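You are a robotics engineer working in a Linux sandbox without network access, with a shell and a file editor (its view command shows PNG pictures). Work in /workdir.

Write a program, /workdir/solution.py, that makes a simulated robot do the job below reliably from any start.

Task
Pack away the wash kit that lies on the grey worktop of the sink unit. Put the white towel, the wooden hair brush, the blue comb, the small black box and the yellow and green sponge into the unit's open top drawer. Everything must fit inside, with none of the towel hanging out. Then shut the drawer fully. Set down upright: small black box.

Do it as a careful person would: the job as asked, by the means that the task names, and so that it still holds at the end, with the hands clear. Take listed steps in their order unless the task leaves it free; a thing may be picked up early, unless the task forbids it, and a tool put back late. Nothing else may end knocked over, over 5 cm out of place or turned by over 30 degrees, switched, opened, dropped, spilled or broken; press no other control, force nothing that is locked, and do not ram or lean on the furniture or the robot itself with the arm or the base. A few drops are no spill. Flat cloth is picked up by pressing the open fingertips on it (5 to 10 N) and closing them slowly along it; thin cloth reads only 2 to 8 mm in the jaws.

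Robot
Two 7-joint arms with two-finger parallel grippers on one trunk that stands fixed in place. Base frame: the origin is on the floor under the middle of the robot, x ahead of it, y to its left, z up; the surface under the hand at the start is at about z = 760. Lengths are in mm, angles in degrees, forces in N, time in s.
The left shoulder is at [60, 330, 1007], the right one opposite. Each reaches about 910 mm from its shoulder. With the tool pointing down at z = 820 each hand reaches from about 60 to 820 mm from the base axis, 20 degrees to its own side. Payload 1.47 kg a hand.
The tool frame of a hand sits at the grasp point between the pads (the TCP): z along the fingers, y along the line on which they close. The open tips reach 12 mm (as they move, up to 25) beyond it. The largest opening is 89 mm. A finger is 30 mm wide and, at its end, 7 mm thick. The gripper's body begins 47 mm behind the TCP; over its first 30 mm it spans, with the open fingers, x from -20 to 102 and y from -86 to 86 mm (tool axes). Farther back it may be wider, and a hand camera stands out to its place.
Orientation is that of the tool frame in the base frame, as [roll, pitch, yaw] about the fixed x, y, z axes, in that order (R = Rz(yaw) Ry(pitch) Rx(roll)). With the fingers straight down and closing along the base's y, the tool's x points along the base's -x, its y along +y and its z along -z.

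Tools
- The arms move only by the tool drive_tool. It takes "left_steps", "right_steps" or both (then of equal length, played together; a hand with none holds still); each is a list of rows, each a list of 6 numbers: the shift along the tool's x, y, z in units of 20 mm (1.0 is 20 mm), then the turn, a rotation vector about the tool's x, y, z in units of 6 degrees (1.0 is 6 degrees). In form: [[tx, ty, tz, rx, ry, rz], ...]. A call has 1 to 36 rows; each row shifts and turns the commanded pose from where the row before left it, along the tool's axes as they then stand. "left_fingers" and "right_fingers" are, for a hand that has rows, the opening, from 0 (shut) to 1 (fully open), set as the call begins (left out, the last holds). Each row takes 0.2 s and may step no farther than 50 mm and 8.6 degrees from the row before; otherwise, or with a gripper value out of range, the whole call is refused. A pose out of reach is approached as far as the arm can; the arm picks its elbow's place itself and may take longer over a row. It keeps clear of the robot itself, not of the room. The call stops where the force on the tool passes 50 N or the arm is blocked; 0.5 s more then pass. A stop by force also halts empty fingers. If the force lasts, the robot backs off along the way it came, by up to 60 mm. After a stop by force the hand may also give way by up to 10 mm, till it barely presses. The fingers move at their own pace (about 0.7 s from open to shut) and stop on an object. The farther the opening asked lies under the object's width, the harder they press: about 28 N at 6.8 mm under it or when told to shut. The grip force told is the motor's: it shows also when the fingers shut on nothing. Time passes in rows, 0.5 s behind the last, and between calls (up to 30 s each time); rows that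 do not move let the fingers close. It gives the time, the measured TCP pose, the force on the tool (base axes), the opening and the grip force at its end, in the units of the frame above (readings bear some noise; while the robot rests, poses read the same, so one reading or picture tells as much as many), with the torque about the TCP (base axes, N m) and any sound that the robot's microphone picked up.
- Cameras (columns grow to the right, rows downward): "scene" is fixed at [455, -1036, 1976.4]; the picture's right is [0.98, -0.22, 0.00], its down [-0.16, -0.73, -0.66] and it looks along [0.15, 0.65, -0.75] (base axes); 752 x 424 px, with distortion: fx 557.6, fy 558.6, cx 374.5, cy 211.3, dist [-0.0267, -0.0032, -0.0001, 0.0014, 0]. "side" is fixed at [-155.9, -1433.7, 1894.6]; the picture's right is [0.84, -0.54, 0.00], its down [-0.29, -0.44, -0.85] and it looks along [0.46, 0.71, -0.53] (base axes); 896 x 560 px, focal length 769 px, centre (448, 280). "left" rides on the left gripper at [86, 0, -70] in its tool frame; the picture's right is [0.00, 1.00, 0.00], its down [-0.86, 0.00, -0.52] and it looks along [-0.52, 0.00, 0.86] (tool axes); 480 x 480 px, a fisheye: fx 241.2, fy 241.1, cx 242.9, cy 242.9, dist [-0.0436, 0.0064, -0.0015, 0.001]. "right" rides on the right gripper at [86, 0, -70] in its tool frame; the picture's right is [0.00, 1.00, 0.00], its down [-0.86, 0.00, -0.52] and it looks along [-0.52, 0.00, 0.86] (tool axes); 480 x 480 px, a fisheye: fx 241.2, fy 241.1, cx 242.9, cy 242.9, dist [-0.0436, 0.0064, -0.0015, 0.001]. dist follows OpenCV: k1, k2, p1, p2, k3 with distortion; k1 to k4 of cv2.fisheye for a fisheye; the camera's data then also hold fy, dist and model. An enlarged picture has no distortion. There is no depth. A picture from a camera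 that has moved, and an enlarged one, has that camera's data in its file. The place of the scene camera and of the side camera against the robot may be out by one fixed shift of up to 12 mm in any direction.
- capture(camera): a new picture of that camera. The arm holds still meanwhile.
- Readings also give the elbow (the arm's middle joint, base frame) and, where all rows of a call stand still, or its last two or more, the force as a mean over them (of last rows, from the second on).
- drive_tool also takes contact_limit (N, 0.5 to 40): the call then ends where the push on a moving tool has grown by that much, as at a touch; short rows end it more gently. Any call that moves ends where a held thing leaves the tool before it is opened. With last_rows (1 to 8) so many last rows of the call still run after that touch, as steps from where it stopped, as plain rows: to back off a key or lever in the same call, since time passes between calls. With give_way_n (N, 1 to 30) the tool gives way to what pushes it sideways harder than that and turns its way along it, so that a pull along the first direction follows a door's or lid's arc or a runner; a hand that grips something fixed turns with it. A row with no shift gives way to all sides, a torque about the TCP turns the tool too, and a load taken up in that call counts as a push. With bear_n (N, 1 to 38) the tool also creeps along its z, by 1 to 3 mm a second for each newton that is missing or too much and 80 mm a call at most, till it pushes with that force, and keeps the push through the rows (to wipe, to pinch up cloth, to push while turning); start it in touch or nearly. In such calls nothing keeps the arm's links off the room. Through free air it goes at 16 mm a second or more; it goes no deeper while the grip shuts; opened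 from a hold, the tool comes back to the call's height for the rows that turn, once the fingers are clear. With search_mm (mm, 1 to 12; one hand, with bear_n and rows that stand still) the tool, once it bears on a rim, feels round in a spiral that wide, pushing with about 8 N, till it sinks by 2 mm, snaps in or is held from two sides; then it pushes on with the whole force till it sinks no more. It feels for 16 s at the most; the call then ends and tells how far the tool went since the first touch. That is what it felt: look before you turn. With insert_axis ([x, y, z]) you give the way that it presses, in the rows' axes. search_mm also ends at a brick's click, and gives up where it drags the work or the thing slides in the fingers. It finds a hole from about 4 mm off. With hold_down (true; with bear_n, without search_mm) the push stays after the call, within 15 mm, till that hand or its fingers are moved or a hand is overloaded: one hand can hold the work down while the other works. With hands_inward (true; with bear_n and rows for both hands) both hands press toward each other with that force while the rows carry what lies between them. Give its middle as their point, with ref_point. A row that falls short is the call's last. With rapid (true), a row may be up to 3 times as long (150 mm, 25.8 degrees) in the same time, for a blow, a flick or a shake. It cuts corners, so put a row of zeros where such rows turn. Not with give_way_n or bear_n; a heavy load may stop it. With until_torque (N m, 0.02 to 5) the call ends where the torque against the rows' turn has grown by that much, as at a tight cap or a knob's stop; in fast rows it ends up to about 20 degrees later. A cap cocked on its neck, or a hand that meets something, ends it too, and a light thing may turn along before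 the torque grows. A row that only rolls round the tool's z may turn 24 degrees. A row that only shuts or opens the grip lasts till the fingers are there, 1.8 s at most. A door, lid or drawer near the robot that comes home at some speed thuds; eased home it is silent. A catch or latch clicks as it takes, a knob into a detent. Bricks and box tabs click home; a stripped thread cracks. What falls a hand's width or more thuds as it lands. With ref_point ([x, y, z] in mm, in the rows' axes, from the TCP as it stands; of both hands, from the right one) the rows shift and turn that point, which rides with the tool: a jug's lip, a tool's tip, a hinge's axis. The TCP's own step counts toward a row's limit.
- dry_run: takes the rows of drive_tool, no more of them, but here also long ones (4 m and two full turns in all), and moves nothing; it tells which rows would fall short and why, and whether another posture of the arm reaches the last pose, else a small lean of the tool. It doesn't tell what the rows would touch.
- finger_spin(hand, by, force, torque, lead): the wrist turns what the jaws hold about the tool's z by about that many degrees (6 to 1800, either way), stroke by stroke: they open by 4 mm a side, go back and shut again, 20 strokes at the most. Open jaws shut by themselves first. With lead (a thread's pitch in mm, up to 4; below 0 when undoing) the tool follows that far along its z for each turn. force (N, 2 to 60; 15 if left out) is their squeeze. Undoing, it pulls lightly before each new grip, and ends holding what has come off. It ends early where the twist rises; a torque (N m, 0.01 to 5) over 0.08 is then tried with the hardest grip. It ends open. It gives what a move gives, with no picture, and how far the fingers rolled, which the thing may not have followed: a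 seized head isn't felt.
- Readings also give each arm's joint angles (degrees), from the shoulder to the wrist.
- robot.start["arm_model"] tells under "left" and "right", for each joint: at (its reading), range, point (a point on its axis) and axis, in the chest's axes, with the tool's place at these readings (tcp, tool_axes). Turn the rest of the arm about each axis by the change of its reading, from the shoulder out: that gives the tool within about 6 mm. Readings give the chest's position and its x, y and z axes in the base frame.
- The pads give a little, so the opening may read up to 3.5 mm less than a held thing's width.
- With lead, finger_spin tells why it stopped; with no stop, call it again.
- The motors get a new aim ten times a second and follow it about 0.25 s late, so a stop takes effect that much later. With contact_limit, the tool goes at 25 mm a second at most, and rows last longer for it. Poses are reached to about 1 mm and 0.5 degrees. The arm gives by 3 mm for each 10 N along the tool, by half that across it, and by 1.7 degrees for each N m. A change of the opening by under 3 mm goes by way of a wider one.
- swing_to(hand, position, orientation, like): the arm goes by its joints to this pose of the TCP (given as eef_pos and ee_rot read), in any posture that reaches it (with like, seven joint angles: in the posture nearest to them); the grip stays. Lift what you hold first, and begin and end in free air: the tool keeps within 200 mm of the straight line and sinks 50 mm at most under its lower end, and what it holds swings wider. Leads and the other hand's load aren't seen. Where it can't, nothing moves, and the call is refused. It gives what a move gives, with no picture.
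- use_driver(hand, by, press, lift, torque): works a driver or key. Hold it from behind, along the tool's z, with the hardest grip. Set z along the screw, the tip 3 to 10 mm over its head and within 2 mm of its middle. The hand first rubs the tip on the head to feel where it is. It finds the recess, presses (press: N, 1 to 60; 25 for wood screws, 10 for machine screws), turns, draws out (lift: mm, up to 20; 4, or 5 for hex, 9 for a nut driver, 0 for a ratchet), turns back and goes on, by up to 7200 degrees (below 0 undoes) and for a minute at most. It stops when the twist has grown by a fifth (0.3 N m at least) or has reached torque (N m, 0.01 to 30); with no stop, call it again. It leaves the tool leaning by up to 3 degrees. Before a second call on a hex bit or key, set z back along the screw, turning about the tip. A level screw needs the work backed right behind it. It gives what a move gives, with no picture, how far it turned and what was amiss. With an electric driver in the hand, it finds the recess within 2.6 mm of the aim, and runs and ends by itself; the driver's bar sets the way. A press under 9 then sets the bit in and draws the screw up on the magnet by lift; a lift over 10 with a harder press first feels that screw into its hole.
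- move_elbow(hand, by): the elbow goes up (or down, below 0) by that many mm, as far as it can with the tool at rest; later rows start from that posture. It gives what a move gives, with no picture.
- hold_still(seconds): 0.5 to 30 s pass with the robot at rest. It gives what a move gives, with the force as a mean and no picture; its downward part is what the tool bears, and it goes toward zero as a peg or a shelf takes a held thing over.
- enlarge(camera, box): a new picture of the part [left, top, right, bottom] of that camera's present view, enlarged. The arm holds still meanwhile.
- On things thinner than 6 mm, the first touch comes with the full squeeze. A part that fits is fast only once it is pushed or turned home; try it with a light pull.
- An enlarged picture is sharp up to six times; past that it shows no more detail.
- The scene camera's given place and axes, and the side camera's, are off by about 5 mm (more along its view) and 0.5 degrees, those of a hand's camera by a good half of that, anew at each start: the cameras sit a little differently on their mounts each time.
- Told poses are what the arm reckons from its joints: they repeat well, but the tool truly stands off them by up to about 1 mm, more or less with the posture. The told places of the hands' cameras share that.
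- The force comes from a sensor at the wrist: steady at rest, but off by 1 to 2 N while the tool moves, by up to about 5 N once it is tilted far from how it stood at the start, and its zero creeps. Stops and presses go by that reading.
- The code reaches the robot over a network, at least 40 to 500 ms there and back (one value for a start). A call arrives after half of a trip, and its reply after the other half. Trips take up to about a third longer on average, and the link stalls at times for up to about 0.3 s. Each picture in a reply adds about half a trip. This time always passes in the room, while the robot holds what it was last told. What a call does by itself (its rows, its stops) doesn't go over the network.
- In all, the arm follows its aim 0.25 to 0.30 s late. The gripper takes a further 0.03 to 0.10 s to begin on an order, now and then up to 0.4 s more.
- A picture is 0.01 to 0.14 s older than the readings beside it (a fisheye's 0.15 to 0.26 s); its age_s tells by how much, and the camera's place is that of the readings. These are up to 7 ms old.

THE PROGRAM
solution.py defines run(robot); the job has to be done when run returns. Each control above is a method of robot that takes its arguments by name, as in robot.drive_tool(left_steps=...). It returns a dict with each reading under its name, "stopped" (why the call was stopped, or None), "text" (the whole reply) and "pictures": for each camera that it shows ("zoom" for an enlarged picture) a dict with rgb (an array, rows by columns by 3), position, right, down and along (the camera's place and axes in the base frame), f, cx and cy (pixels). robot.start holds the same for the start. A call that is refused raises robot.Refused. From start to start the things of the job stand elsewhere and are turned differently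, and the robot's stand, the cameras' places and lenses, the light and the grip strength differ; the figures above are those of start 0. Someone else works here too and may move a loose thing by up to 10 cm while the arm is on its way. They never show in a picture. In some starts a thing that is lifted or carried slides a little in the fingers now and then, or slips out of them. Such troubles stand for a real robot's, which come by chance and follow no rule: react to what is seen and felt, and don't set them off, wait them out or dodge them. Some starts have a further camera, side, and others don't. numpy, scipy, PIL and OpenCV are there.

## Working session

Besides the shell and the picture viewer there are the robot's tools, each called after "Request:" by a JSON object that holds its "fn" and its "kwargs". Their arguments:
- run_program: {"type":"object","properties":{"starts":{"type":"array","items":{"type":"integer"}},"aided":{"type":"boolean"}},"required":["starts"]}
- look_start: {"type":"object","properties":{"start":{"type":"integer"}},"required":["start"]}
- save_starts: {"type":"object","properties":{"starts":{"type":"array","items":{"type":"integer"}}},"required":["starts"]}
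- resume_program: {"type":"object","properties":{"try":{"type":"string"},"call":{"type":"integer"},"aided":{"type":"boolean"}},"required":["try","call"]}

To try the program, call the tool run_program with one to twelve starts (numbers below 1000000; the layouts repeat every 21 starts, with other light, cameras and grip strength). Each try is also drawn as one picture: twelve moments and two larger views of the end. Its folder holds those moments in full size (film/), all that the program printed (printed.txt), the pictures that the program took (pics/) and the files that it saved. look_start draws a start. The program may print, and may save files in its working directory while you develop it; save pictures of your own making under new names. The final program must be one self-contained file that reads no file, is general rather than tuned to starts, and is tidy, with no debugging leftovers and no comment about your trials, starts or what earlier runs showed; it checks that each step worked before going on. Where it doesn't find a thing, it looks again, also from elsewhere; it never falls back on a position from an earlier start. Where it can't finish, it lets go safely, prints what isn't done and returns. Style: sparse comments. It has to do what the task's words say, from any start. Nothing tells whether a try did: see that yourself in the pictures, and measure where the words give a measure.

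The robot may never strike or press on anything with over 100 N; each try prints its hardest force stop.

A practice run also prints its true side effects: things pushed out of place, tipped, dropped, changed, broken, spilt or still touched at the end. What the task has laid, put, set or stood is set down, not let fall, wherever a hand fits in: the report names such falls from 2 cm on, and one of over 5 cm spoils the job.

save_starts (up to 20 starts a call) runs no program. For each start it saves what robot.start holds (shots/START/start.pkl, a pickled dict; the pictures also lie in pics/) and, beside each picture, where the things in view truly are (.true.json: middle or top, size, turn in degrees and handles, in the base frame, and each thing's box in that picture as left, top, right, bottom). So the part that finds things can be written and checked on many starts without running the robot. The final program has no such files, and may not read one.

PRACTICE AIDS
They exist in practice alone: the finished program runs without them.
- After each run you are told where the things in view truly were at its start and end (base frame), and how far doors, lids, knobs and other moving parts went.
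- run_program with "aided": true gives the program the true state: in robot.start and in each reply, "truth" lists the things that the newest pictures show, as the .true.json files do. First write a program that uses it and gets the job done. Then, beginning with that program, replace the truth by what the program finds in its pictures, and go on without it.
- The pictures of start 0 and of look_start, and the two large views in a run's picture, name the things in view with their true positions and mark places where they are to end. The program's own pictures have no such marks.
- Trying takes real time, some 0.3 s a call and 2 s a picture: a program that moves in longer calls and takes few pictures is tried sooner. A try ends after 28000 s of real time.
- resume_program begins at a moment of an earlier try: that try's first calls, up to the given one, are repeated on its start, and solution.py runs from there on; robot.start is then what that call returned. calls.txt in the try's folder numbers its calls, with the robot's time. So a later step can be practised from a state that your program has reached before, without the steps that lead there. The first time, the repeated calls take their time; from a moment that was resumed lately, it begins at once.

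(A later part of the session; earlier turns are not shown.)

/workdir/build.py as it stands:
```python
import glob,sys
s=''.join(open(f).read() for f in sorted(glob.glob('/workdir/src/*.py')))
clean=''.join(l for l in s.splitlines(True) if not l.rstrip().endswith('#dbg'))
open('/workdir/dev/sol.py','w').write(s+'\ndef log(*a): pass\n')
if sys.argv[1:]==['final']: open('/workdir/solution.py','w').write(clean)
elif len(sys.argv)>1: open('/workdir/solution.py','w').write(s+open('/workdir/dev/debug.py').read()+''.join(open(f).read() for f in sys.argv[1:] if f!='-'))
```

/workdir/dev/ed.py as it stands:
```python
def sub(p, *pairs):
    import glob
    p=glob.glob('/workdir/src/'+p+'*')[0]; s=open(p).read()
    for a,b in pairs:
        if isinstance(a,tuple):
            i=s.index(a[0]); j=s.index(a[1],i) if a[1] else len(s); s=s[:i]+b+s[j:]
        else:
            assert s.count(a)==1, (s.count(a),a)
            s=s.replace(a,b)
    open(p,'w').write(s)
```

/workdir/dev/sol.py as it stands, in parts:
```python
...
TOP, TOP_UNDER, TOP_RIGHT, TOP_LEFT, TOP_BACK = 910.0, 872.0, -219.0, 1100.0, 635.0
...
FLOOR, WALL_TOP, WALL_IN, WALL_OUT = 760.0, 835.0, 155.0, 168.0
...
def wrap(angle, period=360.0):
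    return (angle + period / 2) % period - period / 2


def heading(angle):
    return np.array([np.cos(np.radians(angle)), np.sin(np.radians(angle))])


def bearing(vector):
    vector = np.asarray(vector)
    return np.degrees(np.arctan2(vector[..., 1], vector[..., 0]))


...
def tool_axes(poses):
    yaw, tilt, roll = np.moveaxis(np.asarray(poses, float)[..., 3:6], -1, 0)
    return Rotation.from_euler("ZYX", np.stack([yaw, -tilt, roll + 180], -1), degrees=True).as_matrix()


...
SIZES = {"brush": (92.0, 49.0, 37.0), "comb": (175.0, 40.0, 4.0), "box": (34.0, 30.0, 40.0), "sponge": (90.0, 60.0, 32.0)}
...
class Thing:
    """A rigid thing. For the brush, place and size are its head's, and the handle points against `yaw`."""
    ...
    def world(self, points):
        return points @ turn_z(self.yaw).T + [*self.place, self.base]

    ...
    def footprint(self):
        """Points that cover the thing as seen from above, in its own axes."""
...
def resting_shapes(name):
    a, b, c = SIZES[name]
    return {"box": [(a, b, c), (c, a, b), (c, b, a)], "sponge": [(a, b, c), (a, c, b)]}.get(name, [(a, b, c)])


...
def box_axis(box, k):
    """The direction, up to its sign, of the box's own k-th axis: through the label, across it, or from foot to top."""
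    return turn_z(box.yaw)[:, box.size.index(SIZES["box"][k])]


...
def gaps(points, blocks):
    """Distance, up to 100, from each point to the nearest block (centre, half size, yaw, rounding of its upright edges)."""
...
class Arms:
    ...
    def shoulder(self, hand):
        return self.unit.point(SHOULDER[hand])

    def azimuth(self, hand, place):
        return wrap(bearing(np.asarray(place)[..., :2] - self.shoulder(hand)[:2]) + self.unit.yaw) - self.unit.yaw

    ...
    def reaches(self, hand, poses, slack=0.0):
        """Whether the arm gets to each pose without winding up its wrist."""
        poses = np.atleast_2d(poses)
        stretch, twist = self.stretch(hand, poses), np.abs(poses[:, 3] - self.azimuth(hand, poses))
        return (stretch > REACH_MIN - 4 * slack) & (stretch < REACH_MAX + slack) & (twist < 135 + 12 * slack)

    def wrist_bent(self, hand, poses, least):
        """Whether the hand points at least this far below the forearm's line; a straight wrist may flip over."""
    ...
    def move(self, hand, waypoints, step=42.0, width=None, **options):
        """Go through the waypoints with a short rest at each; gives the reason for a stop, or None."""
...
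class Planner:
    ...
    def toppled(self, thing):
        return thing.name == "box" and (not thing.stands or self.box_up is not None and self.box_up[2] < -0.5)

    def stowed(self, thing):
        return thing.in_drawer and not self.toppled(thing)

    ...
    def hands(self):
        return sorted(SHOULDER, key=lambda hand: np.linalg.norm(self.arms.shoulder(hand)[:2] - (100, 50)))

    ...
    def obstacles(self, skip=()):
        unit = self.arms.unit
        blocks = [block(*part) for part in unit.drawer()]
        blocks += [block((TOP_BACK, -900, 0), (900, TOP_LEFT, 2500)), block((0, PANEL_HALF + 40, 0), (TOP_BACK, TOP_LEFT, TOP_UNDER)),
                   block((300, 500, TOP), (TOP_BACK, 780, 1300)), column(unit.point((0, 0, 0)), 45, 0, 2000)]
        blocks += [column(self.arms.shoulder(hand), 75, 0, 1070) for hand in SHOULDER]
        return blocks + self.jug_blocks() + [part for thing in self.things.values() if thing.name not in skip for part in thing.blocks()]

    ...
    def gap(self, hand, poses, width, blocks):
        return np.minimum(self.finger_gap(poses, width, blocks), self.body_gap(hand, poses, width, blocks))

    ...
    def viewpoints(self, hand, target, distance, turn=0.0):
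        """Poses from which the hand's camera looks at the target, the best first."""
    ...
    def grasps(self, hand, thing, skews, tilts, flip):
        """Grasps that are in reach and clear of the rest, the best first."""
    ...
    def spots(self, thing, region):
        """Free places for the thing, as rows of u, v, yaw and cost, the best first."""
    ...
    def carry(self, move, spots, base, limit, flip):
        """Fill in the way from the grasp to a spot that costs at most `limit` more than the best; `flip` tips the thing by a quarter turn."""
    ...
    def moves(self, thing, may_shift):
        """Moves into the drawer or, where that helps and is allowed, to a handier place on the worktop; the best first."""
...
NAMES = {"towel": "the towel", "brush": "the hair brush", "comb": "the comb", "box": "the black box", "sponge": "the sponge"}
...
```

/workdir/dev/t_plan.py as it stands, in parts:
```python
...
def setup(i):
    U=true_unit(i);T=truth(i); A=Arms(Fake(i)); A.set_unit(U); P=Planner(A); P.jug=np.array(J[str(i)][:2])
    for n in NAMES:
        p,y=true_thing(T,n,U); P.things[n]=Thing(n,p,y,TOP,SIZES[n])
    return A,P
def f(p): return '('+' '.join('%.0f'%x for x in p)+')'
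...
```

```bash
cd /workdir/dev; cat > /tmp/p.py <<'E'
from t_plan import *
for i in (1,0):
    A,P=setup(i); A.aim[P.hands[0]]=next(P.viewpoints(P.hands[0],(-130,0,780),390))
    for n in NAMES:
        for k in range(3):
            m=next(P.moves(P.things[n],k<2),None)
            P.things[n]=m.goal
            if m.goal.in_drawer: print(i,n,f(m.grasp[:5]),[f(p[:5]) for p in m.path]); break
E
PYTHONPATH=.:$PYTHONPATH python3 /tmp/p.py
cat > t_lying.py <<'E'
from t_plan import *
rng=np.random.default_rng(int(sys.argv[1])); N=int(sys.argv[2]); tot=[0,0]
for i in map(int,sys.argv[3:]):
    for trial in range(N):
        A,P=setup(i); A.aim[P.hands[0]]=next(P.viewpoints(P.hands[0],(-130,0,780),390))
        o=P.things['box']
        P.things['brush']=Thing('brush',np.array((-190,-85 if i%2 else -5),float),-90. if i%2 else 90.,FLOOR,SIZES['brush']); P.things['comb']=Thing('comb',np.array((-112,-52.)),90.,FLOOR,SIZES['comb'])
        inside=trial%2; kind=trial//2%3
        for _ in range(200):
            pl=np.array([rng.uniform(-260,-60),rng.uniform(-130,130)]) if inside else o.place+rng.uniform(0,1)*((60,20)-o.place)+rng.normal(0,15,2)
            t=Thing('box',pl,rng.uniform(0,360),FLOOR if inside else TOP,resting_shapes('box')[kind])
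            pts=t.world(t.footprint())
            if gaps(pts+[0,0,2],P.obstacles(('box',))).min()>3: break
        P.box_up=box_axis(t,2)*(-1 if kind==0 else 1)
        true_up=P.box_up
        if kind==2: P.box_up=None
        P.things['box']=t; ok=False; t0=time.time(); steps=[]; shifts=0
        for k in range(9):
            m=next(P.moves(P.things['box'],shifts<3),None)
            if not m: break
            shifts+=not m.goal.in_drawer and m.goal.size==P.things['box'].size
            true_up=tool_axes(m.path[-1])@(true_up@tool_axes(m.grasp))
            P.things['box']=m.goal; steps.append(m)
            P.box_up=true_up if P.box_up is not None or abs(box_axis(m.goal,0)[2])<.5 else None
            if P.stowed(m.goal): ok=true_up[2]>0.9; break
        tot[0]+=ok; tot[1]+=1
        print(i,'ok ' if ok else 'BAD',kind,f(t.place),'%.0f'%wrap(t.yaw),'gap %.0f'%gaps(pts+[0,0,2],P.obstacles(('box',))).min(),[f(m.grasp[3:5])+'>'+f(m.path[-1][[0,1,3,4]]) for m in steps],'%.1fs'%(time.time()-t0),flush=True)
print(tot)
E
timeout 550 python3 t_lying.py 1 12 1 0 3
```

```text
1 brush (200 60 942 -90 5) ['(200 60 984 -90 5)', '(70 60 984 -90 5)', '(-80 -85 984 -90 5)', '(-190 -85 822 -90 5)', '(-190 -85 792 -90 5)']
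1 comb (-24 0 920 0 0) ['(-24 0 946 0 0)', '(-24 0 946 -45 0)', '(-80 0 946 -90 0)', '(-112 0 814 -90 0)', '(-112 0 784 -90 0)']
1 box (371 217 942 -45 5) ['(371 217 984 -45 5)', '(70 90 984 -68 5)', '(-80 71 984 -90 5)', '(-190 71 822 -90 5)', '(-190 71 792 -90 5)']
1 sponge (74 80 936 8 0) ['(74 80 948 8 0)', '(70 80 948 -41 0)', '(-80 94 948 -90 0)', '(-112 94 816 -90 0)', '(-112 94 786 -90 0)']
0 brush (191 48 944 21 15) ['(191 48 956 21 15)', '(70 48 956 55 15)', '(-80 -89 956 90 15)', '(-190 -89 824 90 15)', '(-190 -89 794 90 15)']
0 comb (-24 40 920 0 0) ['(-24 40 946 0 0)', '(-24 40 946 -45 0)', '(-80 0 946 -90 0)', '(-112 0 814 -90 0)', '(-112 0 784 -90 0)']
0 box (75 20 949 30 0) ['(75 20 961 30 0)', '(70 20 961 60 0)', '(-80 110 961 90 0)', '(-190 110 829 90 0)', '(-190 110 799 90 0)']
0 sponge (100 20 936 -30 0) ['(100 20 948 -30 0)', '(70 20 948 -60 0)', '(-80 94 948 -90 0)', '(-112 94 816 -90 0)', '(-112 94 786 -90 0)']
1 ok  0 (224 121) -18 gap 79 ['(-18 50)>(109 0 30 -40)', '(-60 5)>(99 -5 -0 5)', '(-90 5)>(74 -5 -0 5)', '(-90 0)>(175 45 -30 0)', '(-120 50)>(61 -5 -180 -40)', '(-90 0)>(-190 100 -90 0)'] 0.4s
1 BAD 0 (-233 -25) 73 gap 12 ['(-17 0)>(75 -5 -90 0)', '(0 50)>(109 0 30 -40)', '(-60 5)>(99 -5 -0 5)', '(-90 5)>(74 -5 -0 5)'] 0.4s
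1 ok  1 (290 160) 175 gap 71 ['(-5 50)>(85 -5 -180 -40)', '(-90 5)>(-200 81 -90 5)'] 0.2s
1 ok  1 (-64 120) -99 gap 13 ['(-109 -35)>(85 -5 -180 -35)', '(0 50)>(85 -5 -180 -40)', '(-90 5)>(-200 81 -90 5)'] 6.7s
1 ok  2 (197 113) -11 gap 57 ['(-11 50)>(61 -5 -180 -40)', '(0 50)>(109 0 30 -40)', '(-60 5)>(99 -5 -0 5)', '(-90 5)>(74 -5 0 5)', '(-90 0)>(175 45 -30 0)', '(-120 50)>(61 -5 -180 -40)', '(-90 0)>(-190 100 -90 0)'] 0.5s
1 ok  2 (-248 37) -53 gap 6 ['(-153 15)>(94 5 -60 15)', '(-150 50)>(61 -5 -180 -40)', '(-90 0)>(-190 100 -90 0)'] 3.8s
1 ok  0 (186 86) -177 gap 48 ['(3 50)>(109 0 30 -40)', '(-60 5)>(99 -5 -0 5)', '(-90 5)>(74 -5 0 5)', '(-90 0)>(175 45 -30 0)', '(-120 50)>(61 -5 -180 -40)', '(-90 0)>(-190 100 -90 0)'] 0.4s
1 ok  0 (-158 66) 53 gap 8 ['(-127 0)>(75 -5 -90 0)', '(-90 50)>(64 -5 -180 -40)', '(-90 0)>(175 45 -30 0)', '(-120 50)>(61 -5 -180 -40)', '(-90 0)>(-190 100 -90 0)'] 0.4s
1 ok  1 (103 28) 99 gap 5 ['(-81 0)>(200 70 -30 0)', '(-30 0)>(175 45 -90 0)', '(-90 50)>(85 -5 -180 -40)', '(-90 5)>(-200 81 -90 5)'] 0.4s
1 ok  1 (-132 79) -13 gap 23 ['(-103 0)>(175 45 -30 0)', '(-120 50)>(85 -5 -180 -40)', '(-90 5)>(-200 81 -90 5)'] 0.3s
1 ok  2 (343 182) 152 gap 52 ['(-28 5)>(100 -4 -90 5)', '(-90 50)>(61 -5 -180 -40)', '(-90 0)>(-190 100 -90 0)'] 0.4s
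1 BAD 2 (-76 85) -41 gap 33 ['(-131 0)>(75 -5 -90 0)', '(0 50)>(61 -5 -180 -40)', '(0 50)>(109 0 30 -40)', '(-60 5)>(99 -5 -0 5)', '(-90 5)>(74 -5 0 5)'] 0.4s
0 ok  0 (152 126) 76 gap 78 ['(76 50)>(75 31 90 -40)', '(90 50)>(75 34 90 -40)', '(-0 0)>(-190 110 90 0)'] 0.2s
0 ok  0 (-239 35) 137 gap 6 ['(-43 -20)>(77 16 -60 -20)', '(-60 50)>(75 9 -90 -40)', '(-90 50)>(75 6 -90 -40)', '(-0 0)>(-190 110 90 0)'] 0.6s
0 ok  1 (130 93) -48 gap 85 ['(42 5)>(74 20 -0 5)', '(90 50)>(75 35 90 -40)', '(-0 0)>(-190 100 90 0)'] 0.2s
0 ok  1 (-134 81) 123 gap 20 ['(-57 0)>(75 20 -0 0)', '(-0 0)>(75 20 -60 0)', '(-60 50)>(75 5 -90 -40)', '(-0 0)>(-190 100 90 0)'] 0.5s
0 ok  2 (154 136) 88 gap 77 ['(88 50)>(75 34 90 -40)', '(-90 50)>(75 9 -90 -40)', '(-90 50)>(75 6 -90 -40)', '(-0 0)>(-190 110 90 0)'] 0.2s
0 ok  2 (-145 123) -81 gap 10 ['(99 50)>(75 34 90 -40)', '(-0 0)>(-190 110 90 0)'] 0.2s
0 ok  0 (107 71) -30 gap 99 ['(-30 50)>(75 9 -90 -40)', '(-90 50)>(75 6 -90 -40)', '(-0 0)>(-190 110 90 0)'] 0.2s
0 ok  0 (-159 74) 106 gap 17 ['(16 0)>(75 20 -0 0)', '(-90 50)>(75 9 -90 -40)', '(-90 50)>(75 6 -90 -40)', '(-0 0)>(-190 110 90 0)'] 0.3s
0 ok  1 (121 94) -13 gap 87 ['(-13 0)>(75 20 0 0)', '(0 0)>(75 20 -60 0)', '(30 0)>(75 20 -30 0)', '(60 50)>(75 35 90 -40)', '(-0 0)>(-190 100 90 0)'] 0.4s
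0 ok  1 (-235 61) 68 gap 16 ['(-22 -5)>(76 20 0 -5)', '(-90 50)>(75 5 -90 -40)', '(-0 0)>(-190 100 90 0)'] 0.3s
0 ok  2 (227 186) 140 gap 28 ['(-40 50)>(75 6 -90 -40)', '(-0 0)>(-190 110 90 0)'] 0.2s
0 ok  2 (-65 33) -110 gap 6 ['(70 35)>(69 16 30 35)', '(30 50)>(75 6 -90 -40)', '(-0 0)>(-190 110 90 0)'] 2.6s
3 BAD 0 (49 144) -21 gap 77 ['(-21 -40)>(75 32 -90 50)', '(-90 0)>(75 20 -30 0)', '(-30 0)>(75 20 -90 0)', '(-90 0)>(75 20 -30 0)'] 0.3s
3 ok  0 (-220 127) -87 gap 10 ['(-67 -30)>(75 6 -90 -30)', '(-90 50)>(75 34 -90 -40)', '(-90 50)>(75 31 -90 -40)', '(-90 0)>(-200 100 -90 0)'] 6.4s
3 ok  1 (56 180) 137 gap 52 ['(-43 0)>(75 20 -60 0)', '(-60 0)>(75 20 -0 0)', '(0 50)>(90 45 0 -40)', '(-90 0)>(-200 100 -90 0)'] 0.5s
3 ok  1 (-66 -56) -91 gap 9 ['(-181 -5)>(76 19 -60 -5)', '(-150 50)>(75 30 -90 -40)', '(-90 0)>(-200 100 -90 0)'] 0.3s
3 ok  2 (78 167) 6 gap 67 ['(6 50)>(89 45 0 -40)', '(0 50)>(86 45 0 -40)', '(0 50)>(89 45 0 -40)', '(-90 0)>(-200 100 -90 0)'] 0.3s
3 BAD 2 (-199 130) 94 gap 4 [] 4.3s
3 ok  0 (42 46) -133 gap 100 ['(-133 50)>(75 34 -90 -40)', '(-90 50)>(75 31 -90 -40)', '(-90 0)>(-200 100 -90 0)'] 0.2s
3 ok  0 (-202 74) 90 gap 4 ['(-90 0)>(75 20 -60 0)', '(-60 0)>(75 20 -0 0)', '(-0 50)>(86 45 -0 -40)', '(0 50)>(89 45 0 -40)', '(-90 0)>(-200 100 -90 0)'] 0.6s
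3 ok  1 (85 238) -81 gap 40 ['(99 50)>(90 45 0 -40)', '(-90 0)>(-200 100 -90 0)'] 0.2s
3 ok  1 (-228 118) 56 gap 11 ['(-44 -20)>(81 9 -60 -20)', '(-150 50)>(75 30 -90 -40)', '(-90 0)>(-200 100 -90 0)'] 3.5s
3 ok  2 (54 154) 99 gap 74 ['(-81 50)>(75 31 -90 -40)', '(-90 0)>(-200 100 -90 0)'] 0.2s
3 BAD 2 (-69 118) -73 gap 13 [] 8.7s
[np.int64(31), 36]
```

```bash
cd /workdir/dev; python3 - <<'E'
from ed import sub
sub('60',('''            if region == "worktop" and not flip:
                gain''','''            if self.toppled(thing) and not flip:
                foot = bearing(-self.box_up) - thing.yaw if self.box_up is not None and not thing.stands else 0
                places = places[np.abs(wrap(places[:, 2] + foot - self.arms.azimuth(hand, places))) < 25]
            elif region == "worktop" and not flip:
                gain'''))
E
cd ..; python3 build.py; cd dev; timeout 550 python3 t_lying.py 1 12 1 0 3
```

```text
1 BAD 0 (224 121) -18 gap 79 ['(-18 50)>(109 0 30 -40)', '(-60 5)>(201 71 -120 5)', '(-30 5)>(174 96 -60 5)', '(-60 0)>(175 95 -60 0)'] 0.5s
1 BAD 0 (-233 -25) 73 gap 12 ['(-17 0)>(175 45 -120 0)', '(-30 50)>(109 0 30 -40)', '(-60 5)>(201 71 -120 5)', '(-30 5)>(174 96 -60 5)'] 0.5s
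1 ok  1 (290 160) 175 gap 71 ['(-5 50)>(85 -5 -180 -40)', '(-90 5)>(-200 81 -90 5)'] 0.2s
1 BAD 1 (-64 120) -99 gap 13 [] 16.4s
1 BAD 2 (197 113) -11 gap 57 ['(-11 50)>(61 -5 -180 -40)', '(0 50)>(109 0 30 -40)', '(-60 5)>(201 71 -120 5)', '(-30 5)>(174 96 -60 5)', '(-60 0)>(175 95 -60 0)'] 0.5s
1 BAD 2 (-248 37) -53 gap 6 ['(-153 15)>(206 80 -120 15)', '(-30 5)>(174 96 -60 5)', '(-60 0)>(175 95 -60 0)'] 4.0s
1 BAD 0 (186 86) -177 gap 48 ['(3 50)>(109 0 30 -40)', '(-60 5)>(201 71 -120 5)', '(-30 5)>(174 96 -60 5)', '(-60 0)>(175 95 -60 0)'] 0.5s
1 BAD 0 (-158 66) 53 gap 8 [] 0.5s
1 BAD 1 (103 28) 99 gap 5 ['(-81 0)>(200 70 -60 0)', '(-60 0)>(200 70 -60 0)', '(-60 0)>(200 70 -60 0)'] 0.6s
1 BAD 1 (-132 79) -13 gap 23 ['(-103 0)>(200 70 30 0)', '(-60 0)>(200 70 -60 0)', '(-60 0)>(200 70 -60 0)'] 0.7s
1 BAD 2 (343 182) 152 gap 52 [] 0.3s
1 BAD 2 (-76 85) -41 gap 33 ['(-131 0)>(200 70 -120 0)', '(-30 5)>(174 96 -60 5)', '(-60 0)>(175 95 -60 0)'] 0.5s
0 ok  0 (152 126) 76 gap 78 ['(76 50)>(75 31 90 -40)', '(90 50)>(75 34 90 -40)', '(-0 0)>(-190 110 90 0)'] 0.2s
0 BAD 0 (-239 35) 137 gap 6 [] 5.0s
0 BAD 1 (130 93) -48 gap 85 ['(42 5)>(75 21 -90 5)', '(-0 0)>(75 20 -0 0)', '(-0 0)>(75 20 -0 0)'] 0.5s
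0 BAD 1 (-134 81) 123 gap 20 ['(-57 0)>(75 20 -0 0)', '(-0 0)>(75 20 -0 0)', '(-0 0)>(75 20 -0 0)'] 0.6s
0 ok  2 (154 136) 88 gap 77 ['(88 50)>(75 34 90 -40)', '(-90 50)>(75 9 -90 -40)', '(-90 50)>(75 6 -90 -40)', '(-0 0)>(-190 110 90 0)'] 0.2s
0 ok  2 (-145 123) -81 gap 10 ['(99 50)>(75 34 90 -40)', '(-0 0)>(-190 110 90 0)'] 0.2s
0 ok  0 (107 71) -30 gap 99 ['(-30 50)>(75 9 -90 -40)', '(-90 50)>(75 6 -90 -40)', '(-0 0)>(-190 110 90 0)'] 0.2s
0 BAD 0 (-159 74) 106 gap 17 ['(16 0)>(75 20 -90 0)', '(0 0)>(75 20 0 0)', '(0 0)>(75 20 0 0)'] 0.6s
0 BAD 1 (121 94) -13 gap 87 ['(77 0)>(75 20 -90 0)', '(-0 0)>(75 20 -0 0)', '(-0 0)>(75 20 -0 0)'] 0.5s
0 ok  1 (-235 61) 68 gap 16 ['(-22 -5)>(76 -4 60 -5)', '(-30 50)>(75 5 -90 -40)', '(-0 0)>(-190 100 90 0)'] 0.3s
0 ok  2 (227 186) 140 gap 28 ['(-40 50)>(75 6 -90 -40)', '(-0 0)>(-190 110 90 0)'] 0.2s
0 BAD 2 (-65 33) -110 gap 6 [] 2.9s
3 ok  0 (49 144) -21 gap 77 ['(-21 -40)>(75 32 -90 50)', '(-0 0)>(75 20 -120 0)', '(-30 55)>(88 20 0 -35)', '(-90 0)>(-200 100 -90 0)'] 0.4s
3 BAD 0 (-220 127) -87 gap 10 ['(-67 -30)>(88 63 -30 -30)', '(-30 0)>(75 20 -60 0)', '(-60 0)>(75 20 -60 0)'] 6.6s
3 BAD 1 (56 180) 137 gap 52 ['(-43 0)>(75 20 -60 0)', '(-60 0)>(75 20 -60 0)', '(-60 0)>(75 20 -60 0)'] 0.6s
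3 BAD 1 (-66 -56) -91 gap 9 ['(-181 -5)>(76 21 30 -5)', '(-60 0)>(75 20 -60 0)', '(-60 0)>(75 20 -60 0)'] 0.6s
3 ok  2 (78 167) 6 gap 67 ['(6 50)>(89 45 0 -40)', '(0 50)>(86 45 0 -40)', '(0 50)>(89 45 0 -40)', '(-90 0)>(-200 100 -90 0)'] 0.3s
3 BAD 2 (-199 130) 94 gap 4 [] 2.3s
3 ok  0 (42 46) -133 gap 100 ['(-133 50)>(75 34 -90 -40)', '(-90 50)>(75 31 -90 -40)', '(-90 0)>(-200 100 -90 0)'] 0.2s
3 BAD 0 (-202 74) 90 gap 4 [] 2.0s
3 ok  1 (85 238) -81 gap 40 ['(99 50)>(90 45 0 -40)', '(-90 0)>(-200 100 -90 0)'] 0.2s
3 BAD 1 (-228 118) 56 gap 11 ['(-44 -20)>(86 26 30 -20)', '(-60 0)>(75 20 -60 0)', '(-60 0)>(75 20 -60 0)'] 3.8s
3 ok  2 (54 154) 99 gap 74 ['(-81 50)>(75 31 -90 -40)', '(-90 0)>(-200 100 -90 0)'] 0.2s
3 BAD 2 (-69 118) -73 gap 13 [] 8.2s
[np.int64(12), 36]
```

```bash
cd /workdir/dev; cat > /tmp/p.py <<'E'
from t_plan import *
for i in (1,0,3,2,13,5):
    A,P=setup(i); P.things={}; P.jug=None
    for pl in ((75,20),(125,45),(175,45)):
        out=[]
        for yaw in range(-180,180,30):
            t=Thing('box',np.array(pl,float),yaw,TOP,resting_shapes('box')[1]); P.things={'box':t}; P.box_up=-np.r_[heading(yaw),0]
            m=next(P.moves(t,False),None)
            out.append('%4.0f:%s'%(wrap(yaw-A.azimuth(P.hands[0],pl)),'-' if not m else 'A' if m.grasp[4]>0 else 'B'))
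        print(i,pl,'az %.0f'%A.azimuth(P.hands[0],pl),' '.join(out))
E
PYTHONPATH=.:$PYTHONPATH python3 /tmp/p.py
```

```text
1 (75, 20) az -63 -117:-  -87:A  -57:A  -27:A    3:-   33:A   63:A   93:A  123:-  153:- -177:- -147:-
1 (125, 45) az -58 -122:-  -92:A  -62:A  -32:A   -2:-   28:A   58:A   88:A  118:-  148:-  178:- -152:-
1 (175, 45) az -55 -125:-  -95:-  -65:A  -35:A   -5:-   25:A   55:A   85:A  115:-  145:-  175:- -155:-
0 (75, 20) az -3 -177:- -147:- -117:-  -87:A  -57:A  -27:A    3:-   33:A   63:A   93:A  123:-  153:-
0 (125, 45) az -0 -180:- -150:- -120:-  -90:A  -60:A  -30:A    0:-   30:A   60:A   90:B  120:-  150:-
0 (175, 45) az -0 -180:- -150:- -120:-  -90:-  -60:A  -30:A    0:-   30:A   60:A   90:-  120:-  150:-
3 (75, 20) az -47 -133:- -103:A  -73:A  -43:A  -13:-   17:A   47:A   77:A  107:A  137:-  167:- -163:-
3 (125, 45) az -42 -138:- -108:B  -78:A  -48:A  -18:A   12:-   42:A   72:A  102:A  132:-  162:- -168:-
3 (175, 45) az -39 -141:- -111:-  -81:A  -51:A  -21:A    9:-   39:A   69:A   99:B  129:-  159:- -171:-
2 (75, 20) az -63 -117:-  -87:A  -57:A  -27:A    3:-   33:A   63:A   93:A  123:-  153:- -177:- -147:-
2 (125, 45) az -58 -122:-  -92:A  -62:A  -32:A   -2:-   28:A   58:A   88:A  118:-  148:-  178:- -152:-
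2 (175, 45) az -55 -125:-  -95:-  -65:A  -35:A   -5:-   25:A   55:A   85:A  115:-  145:-  175:- -155:-
13 (75, 20) az -3 -177:- -147:- -117:-  -87:A  -57:A  -27:A    3:-   33:A   63:A   93:-  123:-  153:-
13 (125, 45) az -0 -180:- -150:- -120:-  -90:-  -60:A  -30:A    0:-   30:A   60:A   90:-  120:-  150:-
13 (175, 45) az -0 -180:- -150:- -120:-  -90:-  -60:A  -30:A    0:-   30:A   60:A   90:-  120:-  150:-
5 (75, 20) az -63 -117:-  -87:A  -57:A  -27:A    3:-   33:A   63:A   93:A  123:-  153:- -177:- -147:-
5 (125, 45) az -58 -122:-  -92:A  -62:A  -32:A   -2:-   28:A   58:A   88:A  118:-  148:-  178:- -152:-
5 (175, 45) az -55 -125:-  -95:-  -65:A  -35:A   -5:-   25:A   55:A   85:A  115:-  145:-  175:- -155:-
```

```bash
cd /workdir/dev; python3 - <<'E'
from ed import sub
sub('60',('''            if self.toppled(thing) and not flip:
                foot = bearing(-self.box_up) - thing.yaw if self.box_up is not None and not thing.stands else 0
                places = places[np.abs(wrap(places[:, 2] + foot - self.arms.azimuth(hand, places))) < 25]
''','''            if region == "ready to tip":
                foot = bearing(-self.box_up) - thing.yaw if self.box_up is not None and not thing.stands else 0
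                places = places[np.abs(np.abs(wrap(places[:, 2] + foot - self.arms.azimuth(hand, places))) - 52) < 24]
'''),
('''            stages = [("worktop", (0,), (55, 50), np.inf, -90), ("worktop", (0,), (-35, -40), np.inf, 90), *fetch]
''','''            stages = [("worktop", (0,), (55, 50), np.inf, -90), ("worktop", (0,), (-35, -40), np.inf, 90),
                      *[("ready to tip", skews, leaning, np.inf, 0)] * may_shift, *fetch]
'''))
E
cd ..; python3 build.py; cd dev; timeout 550 python3 t_lying.py 1 12 1 0 3
```

```text
1 ok  0 (224 121) -18 gap 79 ['(-18 50)>(109 0 30 -40)', '(-60 5)>(75 -4 -90 5)', '(0 50)>(61 -5 -180 -40)', '(-90 0)>(-190 100 -90 0)'] 0.3s
1 ok  0 (-233 -25) 73 gap 12 ['(-17 0)>(75 -5 -90 0)', '(0 50)>(109 0 30 -40)', '(-60 5)>(75 -4 -90 5)', '(0 50)>(61 -5 -180 -40)', '(-90 0)>(-190 100 -90 0)'] 0.5s
1 ok  1 (290 160) 175 gap 71 ['(-5 50)>(85 -5 -180 -40)', '(-90 5)>(-200 81 -90 5)'] 0.2s
1 ok  1 (-64 120) -99 gap 13 ['(-109 -35)>(85 -5 -180 -35)', '(0 50)>(85 -5 -180 -40)', '(-90 5)>(-200 81 -90 5)'] 6.9s
1 ok  2 (197 113) -11 gap 57 ['(-11 50)>(61 -5 -180 -40)', '(0 50)>(109 0 30 -40)', '(-60 5)>(75 -4 -90 5)', '(0 50)>(61 -5 -180 -40)', '(-90 0)>(-190 100 -90 0)'] 0.4s
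1 ok  2 (-248 37) -53 gap 6 ['(-153 15)>(75 6 -90 15)', '(0 50)>(61 -5 -180 -40)', '(0 50)>(109 0 30 -40)', '(-60 5)>(75 -4 -90 5)', '(0 50)>(61 -5 -180 -40)', '(-90 0)>(-190 100 -90 0)'] 4.0s
1 ok  0 (186 86) -177 gap 48 ['(3 50)>(109 0 30 -40)', '(-60 5)>(75 -4 -90 5)', '(0 50)>(61 -5 -180 -40)', '(-90 0)>(-190 100 -90 0)'] 0.3s
1 ok  0 (-158 66) 53 gap 8 ['(-127 0)>(75 -5 -180 0)', '(0 50)>(109 0 30 -40)', '(-60 5)>(75 -4 -90 5)', '(0 50)>(61 -5 -180 -40)', '(-90 0)>(-190 100 -90 0)'] 0.4s
1 ok  1 (103 28) 99 gap 5 ['(-81 0)>(175 45 -90 0)', '(-90 50)>(85 -5 -180 -40)', '(-90 5)>(-200 81 -90 5)'] 0.3s
1 ok  1 (-132 79) -13 gap 23 ['(-103 0)>(175 45 -30 0)', '(-120 50)>(85 -5 -180 -40)', '(-90 5)>(-200 81 -90 5)'] 0.3s
1 ok  2 (343 182) 152 gap 52 ['(-28 5)>(76 -5 -180 5)', '(0 50)>(61 -5 -180 -40)', '(0 50)>(109 0 30 -40)', '(-60 5)>(75 -4 -90 5)', '(0 50)>(61 -5 -180 -40)', '(-90 0)>(-190 100 -90 0)'] 0.6s
1 ok  2 (-76 85) -41 gap 33 ['(-131 0)>(75 -5 -90 0)', '(0 50)>(61 -5 -180 -40)', '(0 50)>(109 0 30 -40)', '(-60 5)>(75 -4 -90 5)', '(0 50)>(61 -5 -180 -40)', '(-90 0)>(-190 100 -90 0)'] 0.4s
0 ok  0 (152 126) 76 gap 78 ['(76 50)>(75 31 90 -40)', '(90 50)>(75 34 90 -40)', '(-0 0)>(-190 110 90 0)'] 0.2s
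0 ok  0 (-239 35) 137 gap 6 ['(-43 -20)>(73 16 -120 -20)', '(60 50)>(75 31 90 -40)', '(90 50)>(75 34 90 -40)', '(-0 0)>(-190 110 90 0)'] 0.7s
0 ok  1 (130 93) -48 gap 85 ['(42 5)>(74 21 -30 5)', '(60 50)>(75 35 90 -40)', '(-0 0)>(-190 100 90 0)'] 0.3s
0 ok  1 (-134 81) 123 gap 20 ['(-57 0)>(75 20 30 0)', '(30 50)>(75 5 -90 -40)', '(-0 0)>(-190 100 90 0)'] 0.3s
0 ok  2 (154 136) 88 gap 77 ['(88 50)>(75 34 90 -40)', '(-90 50)>(75 9 -90 -40)', '(-90 50)>(75 6 -90 -40)', '(-0 0)>(-190 110 90 0)'] 0.3s
0 ok  2 (-145 123) -81 gap 10 ['(99 50)>(75 34 90 -40)', '(-0 0)>(-190 110 90 0)'] 0.2s
0 ok  0 (107 71) -30 gap 99 ['(-30 50)>(75 9 -90 -40)', '(-90 50)>(75 6 -90 -40)', '(-0 0)>(-190 110 90 0)'] 0.2s
0 ok  0 (-159 74) 106 gap 17 ['(16 0)>(75 20 -30 0)', '(60 50)>(75 31 90 -40)', '(90 50)>(75 34 90 -40)', '(-0 0)>(-190 110 90 0)'] 0.4s
0 ok  1 (121 94) -13 gap 87 ['(-13 0)>(75 20 -120 0)', '(60 50)>(75 35 90 -40)', '(-0 0)>(-190 100 90 0)'] 0.3s
0 ok  1 (-235 61) 68 gap 16 ['(-22 -5)>(76 21 30 -5)', '(-60 50)>(75 5 -90 -40)', '(-0 0)>(-190 100 90 0)'] 0.3s
0 ok  2 (227 186) 140 gap 28 ['(-40 50)>(75 6 -90 -40)', '(-0 0)>(-190 110 90 0)'] 0.2s
0 ok  2 (-65 33) -110 gap 6 ['(70 35)>(79 1 -120 35)', '(60 50)>(75 34 90 -40)', '(-90 50)>(75 9 -90 -40)', '(-90 50)>(75 6 -90 -40)', '(-0 0)>(-190 110 90 0)'] 2.5s
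3 ok  0 (49 144) -21 gap 77 ['(-21 -40)>(75 32 -90 50)', '(-90 0)>(75 20 60 0)', '(-120 50)>(75 31 -90 -40)', '(-90 0)>(-200 100 -90 0)'] 0.3s
3 ok  0 (-220 127) -87 gap 10 ['(-67 -30)>(75 6 -90 -30)', '(-90 50)>(75 34 -90 -40)', '(-90 50)>(75 31 -90 -40)', '(-90 0)>(-200 100 -90 0)'] 6.2s
3 ok  1 (56 180) 137 gap 52 ['(-43 0)>(75 20 -90 0)', '(-90 50)>(75 30 -90 -40)', '(-90 0)>(-200 100 -90 0)'] 0.3s
3 ok  1 (-66 -56) -91 gap 9 ['(-181 -5)>(76 19 -30 -5)', '(-120 50)>(75 30 -90 -40)', '(-90 0)>(-200 100 -90 0)'] 0.3s
3 ok  2 (78 167) 6 gap 67 ['(6 50)>(89 45 0 -40)', '(0 50)>(86 45 0 -40)', '(0 50)>(89 45 0 -40)', '(-90 0)>(-200 100 -90 0)'] 0.3s
3 BAD 2 (-199 130) 94 gap 4 [] 8.4s
3 ok  0 (42 46) -133 gap 100 ['(-133 50)>(75 34 -90 -40)', '(-90 50)>(75 31 -90 -40)', '(-90 0)>(-200 100 -90 0)'] 0.2s
3 ok  0 (-202 74) 90 gap 4 ['(-90 0)>(75 20 60 0)', '(-120 50)>(75 34 -90 -40)', '(-90 50)>(75 31 -90 -40)', '(-90 0)>(-200 100 -90 0)'] 0.4s
3 ok  1 (85 238) -81 gap 40 ['(99 50)>(90 45 0 -40)', '(-90 0)>(-200 100 -90 0)'] 0.2s
3 ok  1 (-228 118) 56 gap 11 ['(-44 -20)>(86 14 -30 -20)', '(-120 50)>(75 30 -90 -40)', '(-90 0)>(-200 100 -90 0)'] 3.6s
3 ok  2 (54 154) 99 gap 74 ['(-81 50)>(75 31 -90 -40)', '(-90 0)>(-200 100 -90 0)'] 0.2s
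3 BAD 2 (-69 118) -73 gap 13 [] 16.7s
[np.int64(34), 36]
```

```bash
cd /workdir/dev; cat > /tmp/p.py <<'E'
from t_plan import *
for pl,yaw in (((-199,130),94),((-69,118),-73)):
    i=3
    A,P=setup(i)
    P.things['brush']=Thing('brush',np.array((-190,-85),float),-90.,FLOOR,SIZES['brush']); P.things['comb']=Thing('comb',np.array((-112,-52.)),90.,FLOOR,SIZES['comb'])
    t=Thing('box',np.array(pl,float),yaw,FLOOR,resting_shapes('box')[2]); P.things['box']=t; P.box_up=None
    for hand in P.hands:
        g=list(itertools.islice(P.grasps(hand,t,(0,-10,10,-20,20),range(-35,76,5),0),30))
        print(pl,hand,f(A.shoulder(hand)),len(g),[f(m.grasp[:5]) for m in g[:12]])
        sp=P.spots(t,'worktop')
        print([bool(P.carry(m,sp,TOP,np.inf,0)) for m in g[:30]])
E
PYTHONPATH=.:$PYTHONPATH python3 /tmp/p.py
```

```text
(-199, 130) left (-296 420 1007) 30 ['(-199 130 799 -86 0)', '(-199 129 800 -86 -5)', '(-199 128 793 -86 -10)', '(-199 128 801 -86 -10)', '(-198 122 799 -86 0)', '(-199 127 794 -86 -15)', '(-199 127 802 -86 -15)', '(-198 121 800 -86 -5)', '(-199 123 800 -86 5)', '(-199 126 795 -86 -20)', '(-198 121 792 -86 -5)', '(-199 126 803 -86 -20)']
[False, False, False, False, False, False, False, False, False, False, False, False, False, False, False, False, False, False, False, False, False, False, False, False, False, False, False, False, False, False]
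(-199, 130) right (-956 420 1007) 0 []
[]
(-69, 118) left (-296 420 1007) 0 []
[]
(-69, 118) right (-956 420 1007) 0 []
[]
```

```bash
cd /workdir/dev; python3 - <<'E'
from ed import sub
sub('60',('''        return (self.arms.reaches(move.hand, poses, 3).all() and self.arms.wrist_bent(move.hand, poses, 22).all()
                and gaps(load, blocks).min() > 6 and self.gap(move.hand, poses, move.width, blocks).min() > 4)
''','''        if not (self.arms.reaches(move.hand, poses, 3).all() and self.arms.wrist_bent(move.hand, poses, 22).all()):
            return False
        room = np.minimum(gaps(load, blocks).min(1), self.gap(move.hand, poses, move.width, blocks) + 2)
        rising = (np.linalg.norm(poses[:, :2] - move.grasp[:2], axis=1) < 12) & thing.in_drawer
        return np.all(room > np.where(rising, np.clip(room[0] - 0.5, -4, 6), 6))
'''),
('''            for spare in (26, 15):
''','''            for spare, least in ((26, 6), (15, 6), (11, 2))[:2 + thing.in_drawer]:
'''),
('''                if gap > 6:
                    price += max(14 - gap, 0) + (26 - spare) / 2''','''                if gap > least:
                    price += max(14 - gap, 0) + (26 - spare) / 2 + 15 * (6 - least)'''))
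E
cd ..; python3 build.py; cd dev; cat > t_land.py <<'E'
from t_plan import *
rng=np.random.default_rng(int(sys.argv[1])); N=int(sys.argv[2]); tot=[0,0]
for i in map(int,sys.argv[3:]):
    A,P=setup(i); A.aim[P.hands[0]]=next(P.viewpoints(P.hands[0],(-130,0,780),390))
    for n in ('brush','comb'):
        while not P.things[n].in_drawer: P.things[n]=next(P.moves(P.things[n],True)).goal
    P.hands_=P.hands
    for trial in range(N):
        kind=trial%3
        for _ in range(200):
            pl=np.array([rng.uniform(-260,-70),rng.uniform(30,140)])
            t=Thing('box',pl,rng.uniform(0,360),FLOOR,resting_shapes('box')[kind])
            pts=t.world(t.footprint()); g=gaps(pts+[0,0,2],P.obstacles(('box',))).min()
            if g>0: break
        P.box_up=box_axis(t,2)*(-1 if kind==0 else 1); P.things['box']=t; t0=time.time()
        m=next(P.moves(t,True),None)
        tot[0]+=bool(m); tot[1]+=1
        if not m or time.time()-t0>5: print(i,'ok ' if m else 'BAD',kind,f(t.place),'%.0f'%wrap(t.yaw),'gap %.0f'%g,m and f(m.grasp[:5]),'%.1fs'%(time.time()-t0),flush=True)
print(tot)
E
(timeout 550 python3 t_land.py 1 30 1 > /tmp/a.txt &  timeout 550 python3 t_land.py 2 20 0 3 > /tmp/b.txt; wait); cat /tmp/a.txt /tmp/b.txt
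```

```text
1 BAD 2 (-255 113) -166 gap 0 None 56.2s
1 ok  0 (-248 101) -53 gap 8 (-240 91 803 -43 -20) 14.8s
1 ok  0 (-232 120) -114 gap 13 (-221 114 802 -44 -20) 14.0s
1 ok  0 (-213 115) 76 gap 20 (-214 109 801 -114 10) 6.3s
[29, 30]
0 BAD 1 (-222 127) -115 gap 2 None 36.4s
0 ok  1 (-177 128) -139 gap 1 (-169 116 795 -69 -35) 9.9s
3 ok  2 (-251 73) 132 gap 3 (-242 80 793 -148 15) 11.2s
[39, 40]
```

```bash
cd /workdir/dev; ./L 26.119 | sed -n 1,80p; python3 runlib.py 26.119 3 11 12 14 25 29 34
```

```text
  0.0 unit (607 66 45 349) 381 81
  0.0 park right 1
 16.8 elbow (68 -46 -34 117 -25 103 -143) (31 -35 -16 118 -8.9 96 -163)
 28.2 unit (608 70 45 350) 692 83 (43 15 -40 1.5 -2.1 0.0)
 28.2 jug (406 261)
 28.2 seen#4 brush(241 137 84) e4.0 | comb(96 141 165) e3.9
 28.2 seen#4 brush(238 137 92) e2.6 | box(197 334 125) e2.9 | sponge(53 275 25) e3.5
 28.2 seen#4 
 28.2 towel patch 59 94
 37.7 pinch (282 -73 939 -53 30 0.0) (282 -73 1172 -53 50 0.0)
 37.7 towel patch 64 99
 45.8 lower 0.5 (-0.0 -0.3 1.6) 62 stopped in row 9 (left hand): the force on the tool changed by as much
 64.3 pinched (283 -74 942 -53 31 0.0) 65 (0.2 -0.1 8.3)
 78.7 towel carried (-70 0.7 813 0.2 35 0.1) 60 (-0.4 -0.4 1.4) None
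 85.4 towel left 0.0
 88.4 heap 19 ((-184 -70) (23 68)) False
 98.6 lower 0.0 (0.0 0.1 0.1) 56 
103.7 tucked (-35 20 790 0.1 50 0.1) (-0.2 -0.2 0.2) None
109.9 heap 14 ((-55 -82) (50 83)) False
113.9 seen#10 brush(238 138 93) e1.9 | comb(95 141 165) e1.8 | box(197 334 122) e3.7
116.6 elbow (21 38 -38 57 22 91 -52) (16 36 -29 58 16 90 -50)
117.9 move brush (239 128 941 -87 0.0 0.0) 75 12 (-190 -14 791 -90 0.0 0.0) 5
127.0 grip brush (0.1 0.2 0.4 0.1 -0.0 -0.1) 50 28 (0.1 -0.1 2.4)
134.3 carried (-190 -13 908 -90 -0.3 0.0) 0.0 23 (-0.3 0.0 0.0) stopped in row 24 (left hand): the held thing left the tool; the commanded pose is now the measured one
137.8 seen#12 comb(95 143 166) e4.2
142.5 seen#13 comb(96 142 166) e3.0
146.9 seen#14 comb(97 145 162) e4.8
151.3 seen#15 
155.0 seen#16 
158.4 seen#17 comb(96 141 -15) e2.7 | box(196 334 125) e1.2 | sponge(53 274 26) e1.9
163.1 seen#18 
165.6 elbow (53 23 -48 88 42 55 -52) (43 20 -34 89 35 52 -49)
168.0 seen#19 comb(96 139 166) e3.6
172.7 seen#20 comb(96 140 165) e1.7 | box(196 332 125) e1.7
175.8 elbow (57 13 -52 95 11 76 33) (57 13 -52 95 10 76 33)
177.1 move comb (96 140 934 -15 0.0 0.0) 66 12 (28 40 934 0.0 0.0 0.0) 4
185.9 lower -1.2 (-0.4 0.4 1.0) 66 stopped in row 8 (left hand): the force on the tool changed by as much
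189.0 grip comb (-0.1 0.4 0.5 0.2 -0.1 0.0) 40 28 (0.0 0.0 0.3)
192.2 carried (28 40 946 -0.0 -0.1 0.1) 40 28 (0.0 0.0 0.1) None
194.5 lower 0.6 (0.3 0.1 0.6) 40 stopped in row 8 (left hand): the force on the tool changed by as much
197.6 seen#22 comb(28 39 -0.2) e1.8 | sponge(56 268 208) e3.7
201.1 seen#23 comb(27 38 180) e1.6
201.1 move comb (-24 39 920 -0.4 0.0 0.0) 66 26 (-112 -0.4 784 -90 0.0 0.0) 5
211.8 grip comb (0.8 -0.4 -0.2 0.5 -0.2 0.1) 40 28 (0.0 0.1 0.4)
217.3 carried (-111 -1.0 902 -90 0.1 -0.1) 40 28 (0.1 -0.1 0.2) None
224.6 lower 3.4 (0.4 0.3 0.1) 40 stopped in row 7 (left hand): the force on the tool changed by as much
227.7 seen#25 comb(-95 -51 -84) e2.2
235.0 seen#26 box(196 334 125) e1.8 | sponge(54 274 25) e3.9
235.0 seen#27 box(197 334 125) e0.8
235.0 move box (197 334 941 35 0.0 0.0) 60 12 (-190 100 791 -90 0.0 0.0) 5
248.3 grip box (-1.0 -0.3 1.7 -0.1 -0.0 0.3) 34 28 (0.1 -0.0 0.4)
255.5 carried (-190 100 910 -90 -0.7 0.0) 34 28 (0.0 0.1 0.1) None
260.0 lower 35 (0.1 0.1 0.0) 34 stopped in row 19 (left hand): the force on the tool changed by as muc
264.3 lower 1.3 (0.0 0.0 0.8) 34 stopped in row 9 (left hand): the force on the tool changed by as much
267.4 seen#29 comb(-98 -52 93) e3.2 | box(-189 98 0.2) e1.9
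267.4 seen#30 box(-189 98 1.0) e1.9
275.5 seen#31 sponge(53 274 27) e1.2
275.5 move sponge (53 274 936 27 0.0 0.0) 86 12 (-112 94 786 -90 0.0 0.0) 5
286.7 grip sponge (0.7 -0.8 2.7 -0.3 0.1 -0.2) 42 10 (-0.8 0.2 4.9)
292.6 carried (-112 95 904 -90 -0.1 0.1) 41 8.7 (0.1 0.2 0.3) None
299.9 lower 3.8 (0.1 0.4 1.8) 41 stopped in row 7 (left hand): the force on the tool changed by as much
303.2 seen#33 comb(-97 -52 94) e2.8 | box(-188 98 180) e1.6 | sponge(-112 93 90) e1.2
305.8 heap 14 ((-55 -79) (50 83)) False
305.8 seen#34 comb(-96 -52 95) e2.2 | box(-188 98 -0.6) e2.5 | sponge(-112 95 90) e1.7
309.6 seen#35 
313.8 seen#36 comb(-94 -51 96) e2.8 | box(-190 98 0.9) e2.5 | sponge(-110 95 90) e1.6
318.2 seen#37 
322.2 seen#38 
326.1 seen#39 box(-162 33 48) e4.6
330.0 seen#40 
333.6 seen#41 comb(-93 -53 95) e2.5 | sponge(-111 95 89) e3.5
339.0 seen#42 
341.8 elbow (75 -17 -61 104 -23 55 15) (67 -14 -55 104 -17 54 11)
344.6 seen#43 comb(-95 -52 96) e2.8 | sponge(-111 94 90) e1.7
349.2 seen#44 
352.8 seen#45 
356.5 seen#46 
360.3 seen#47 
366.7 swing (138 -43 -100 89 -39 53 -6.4) True (33 -1.6 -7.2 80 -0.3 102 0.0)
369.1 seen#48 comb(-94 -52 96) e2.9 | sponge(-111 95 90) e3.1
```

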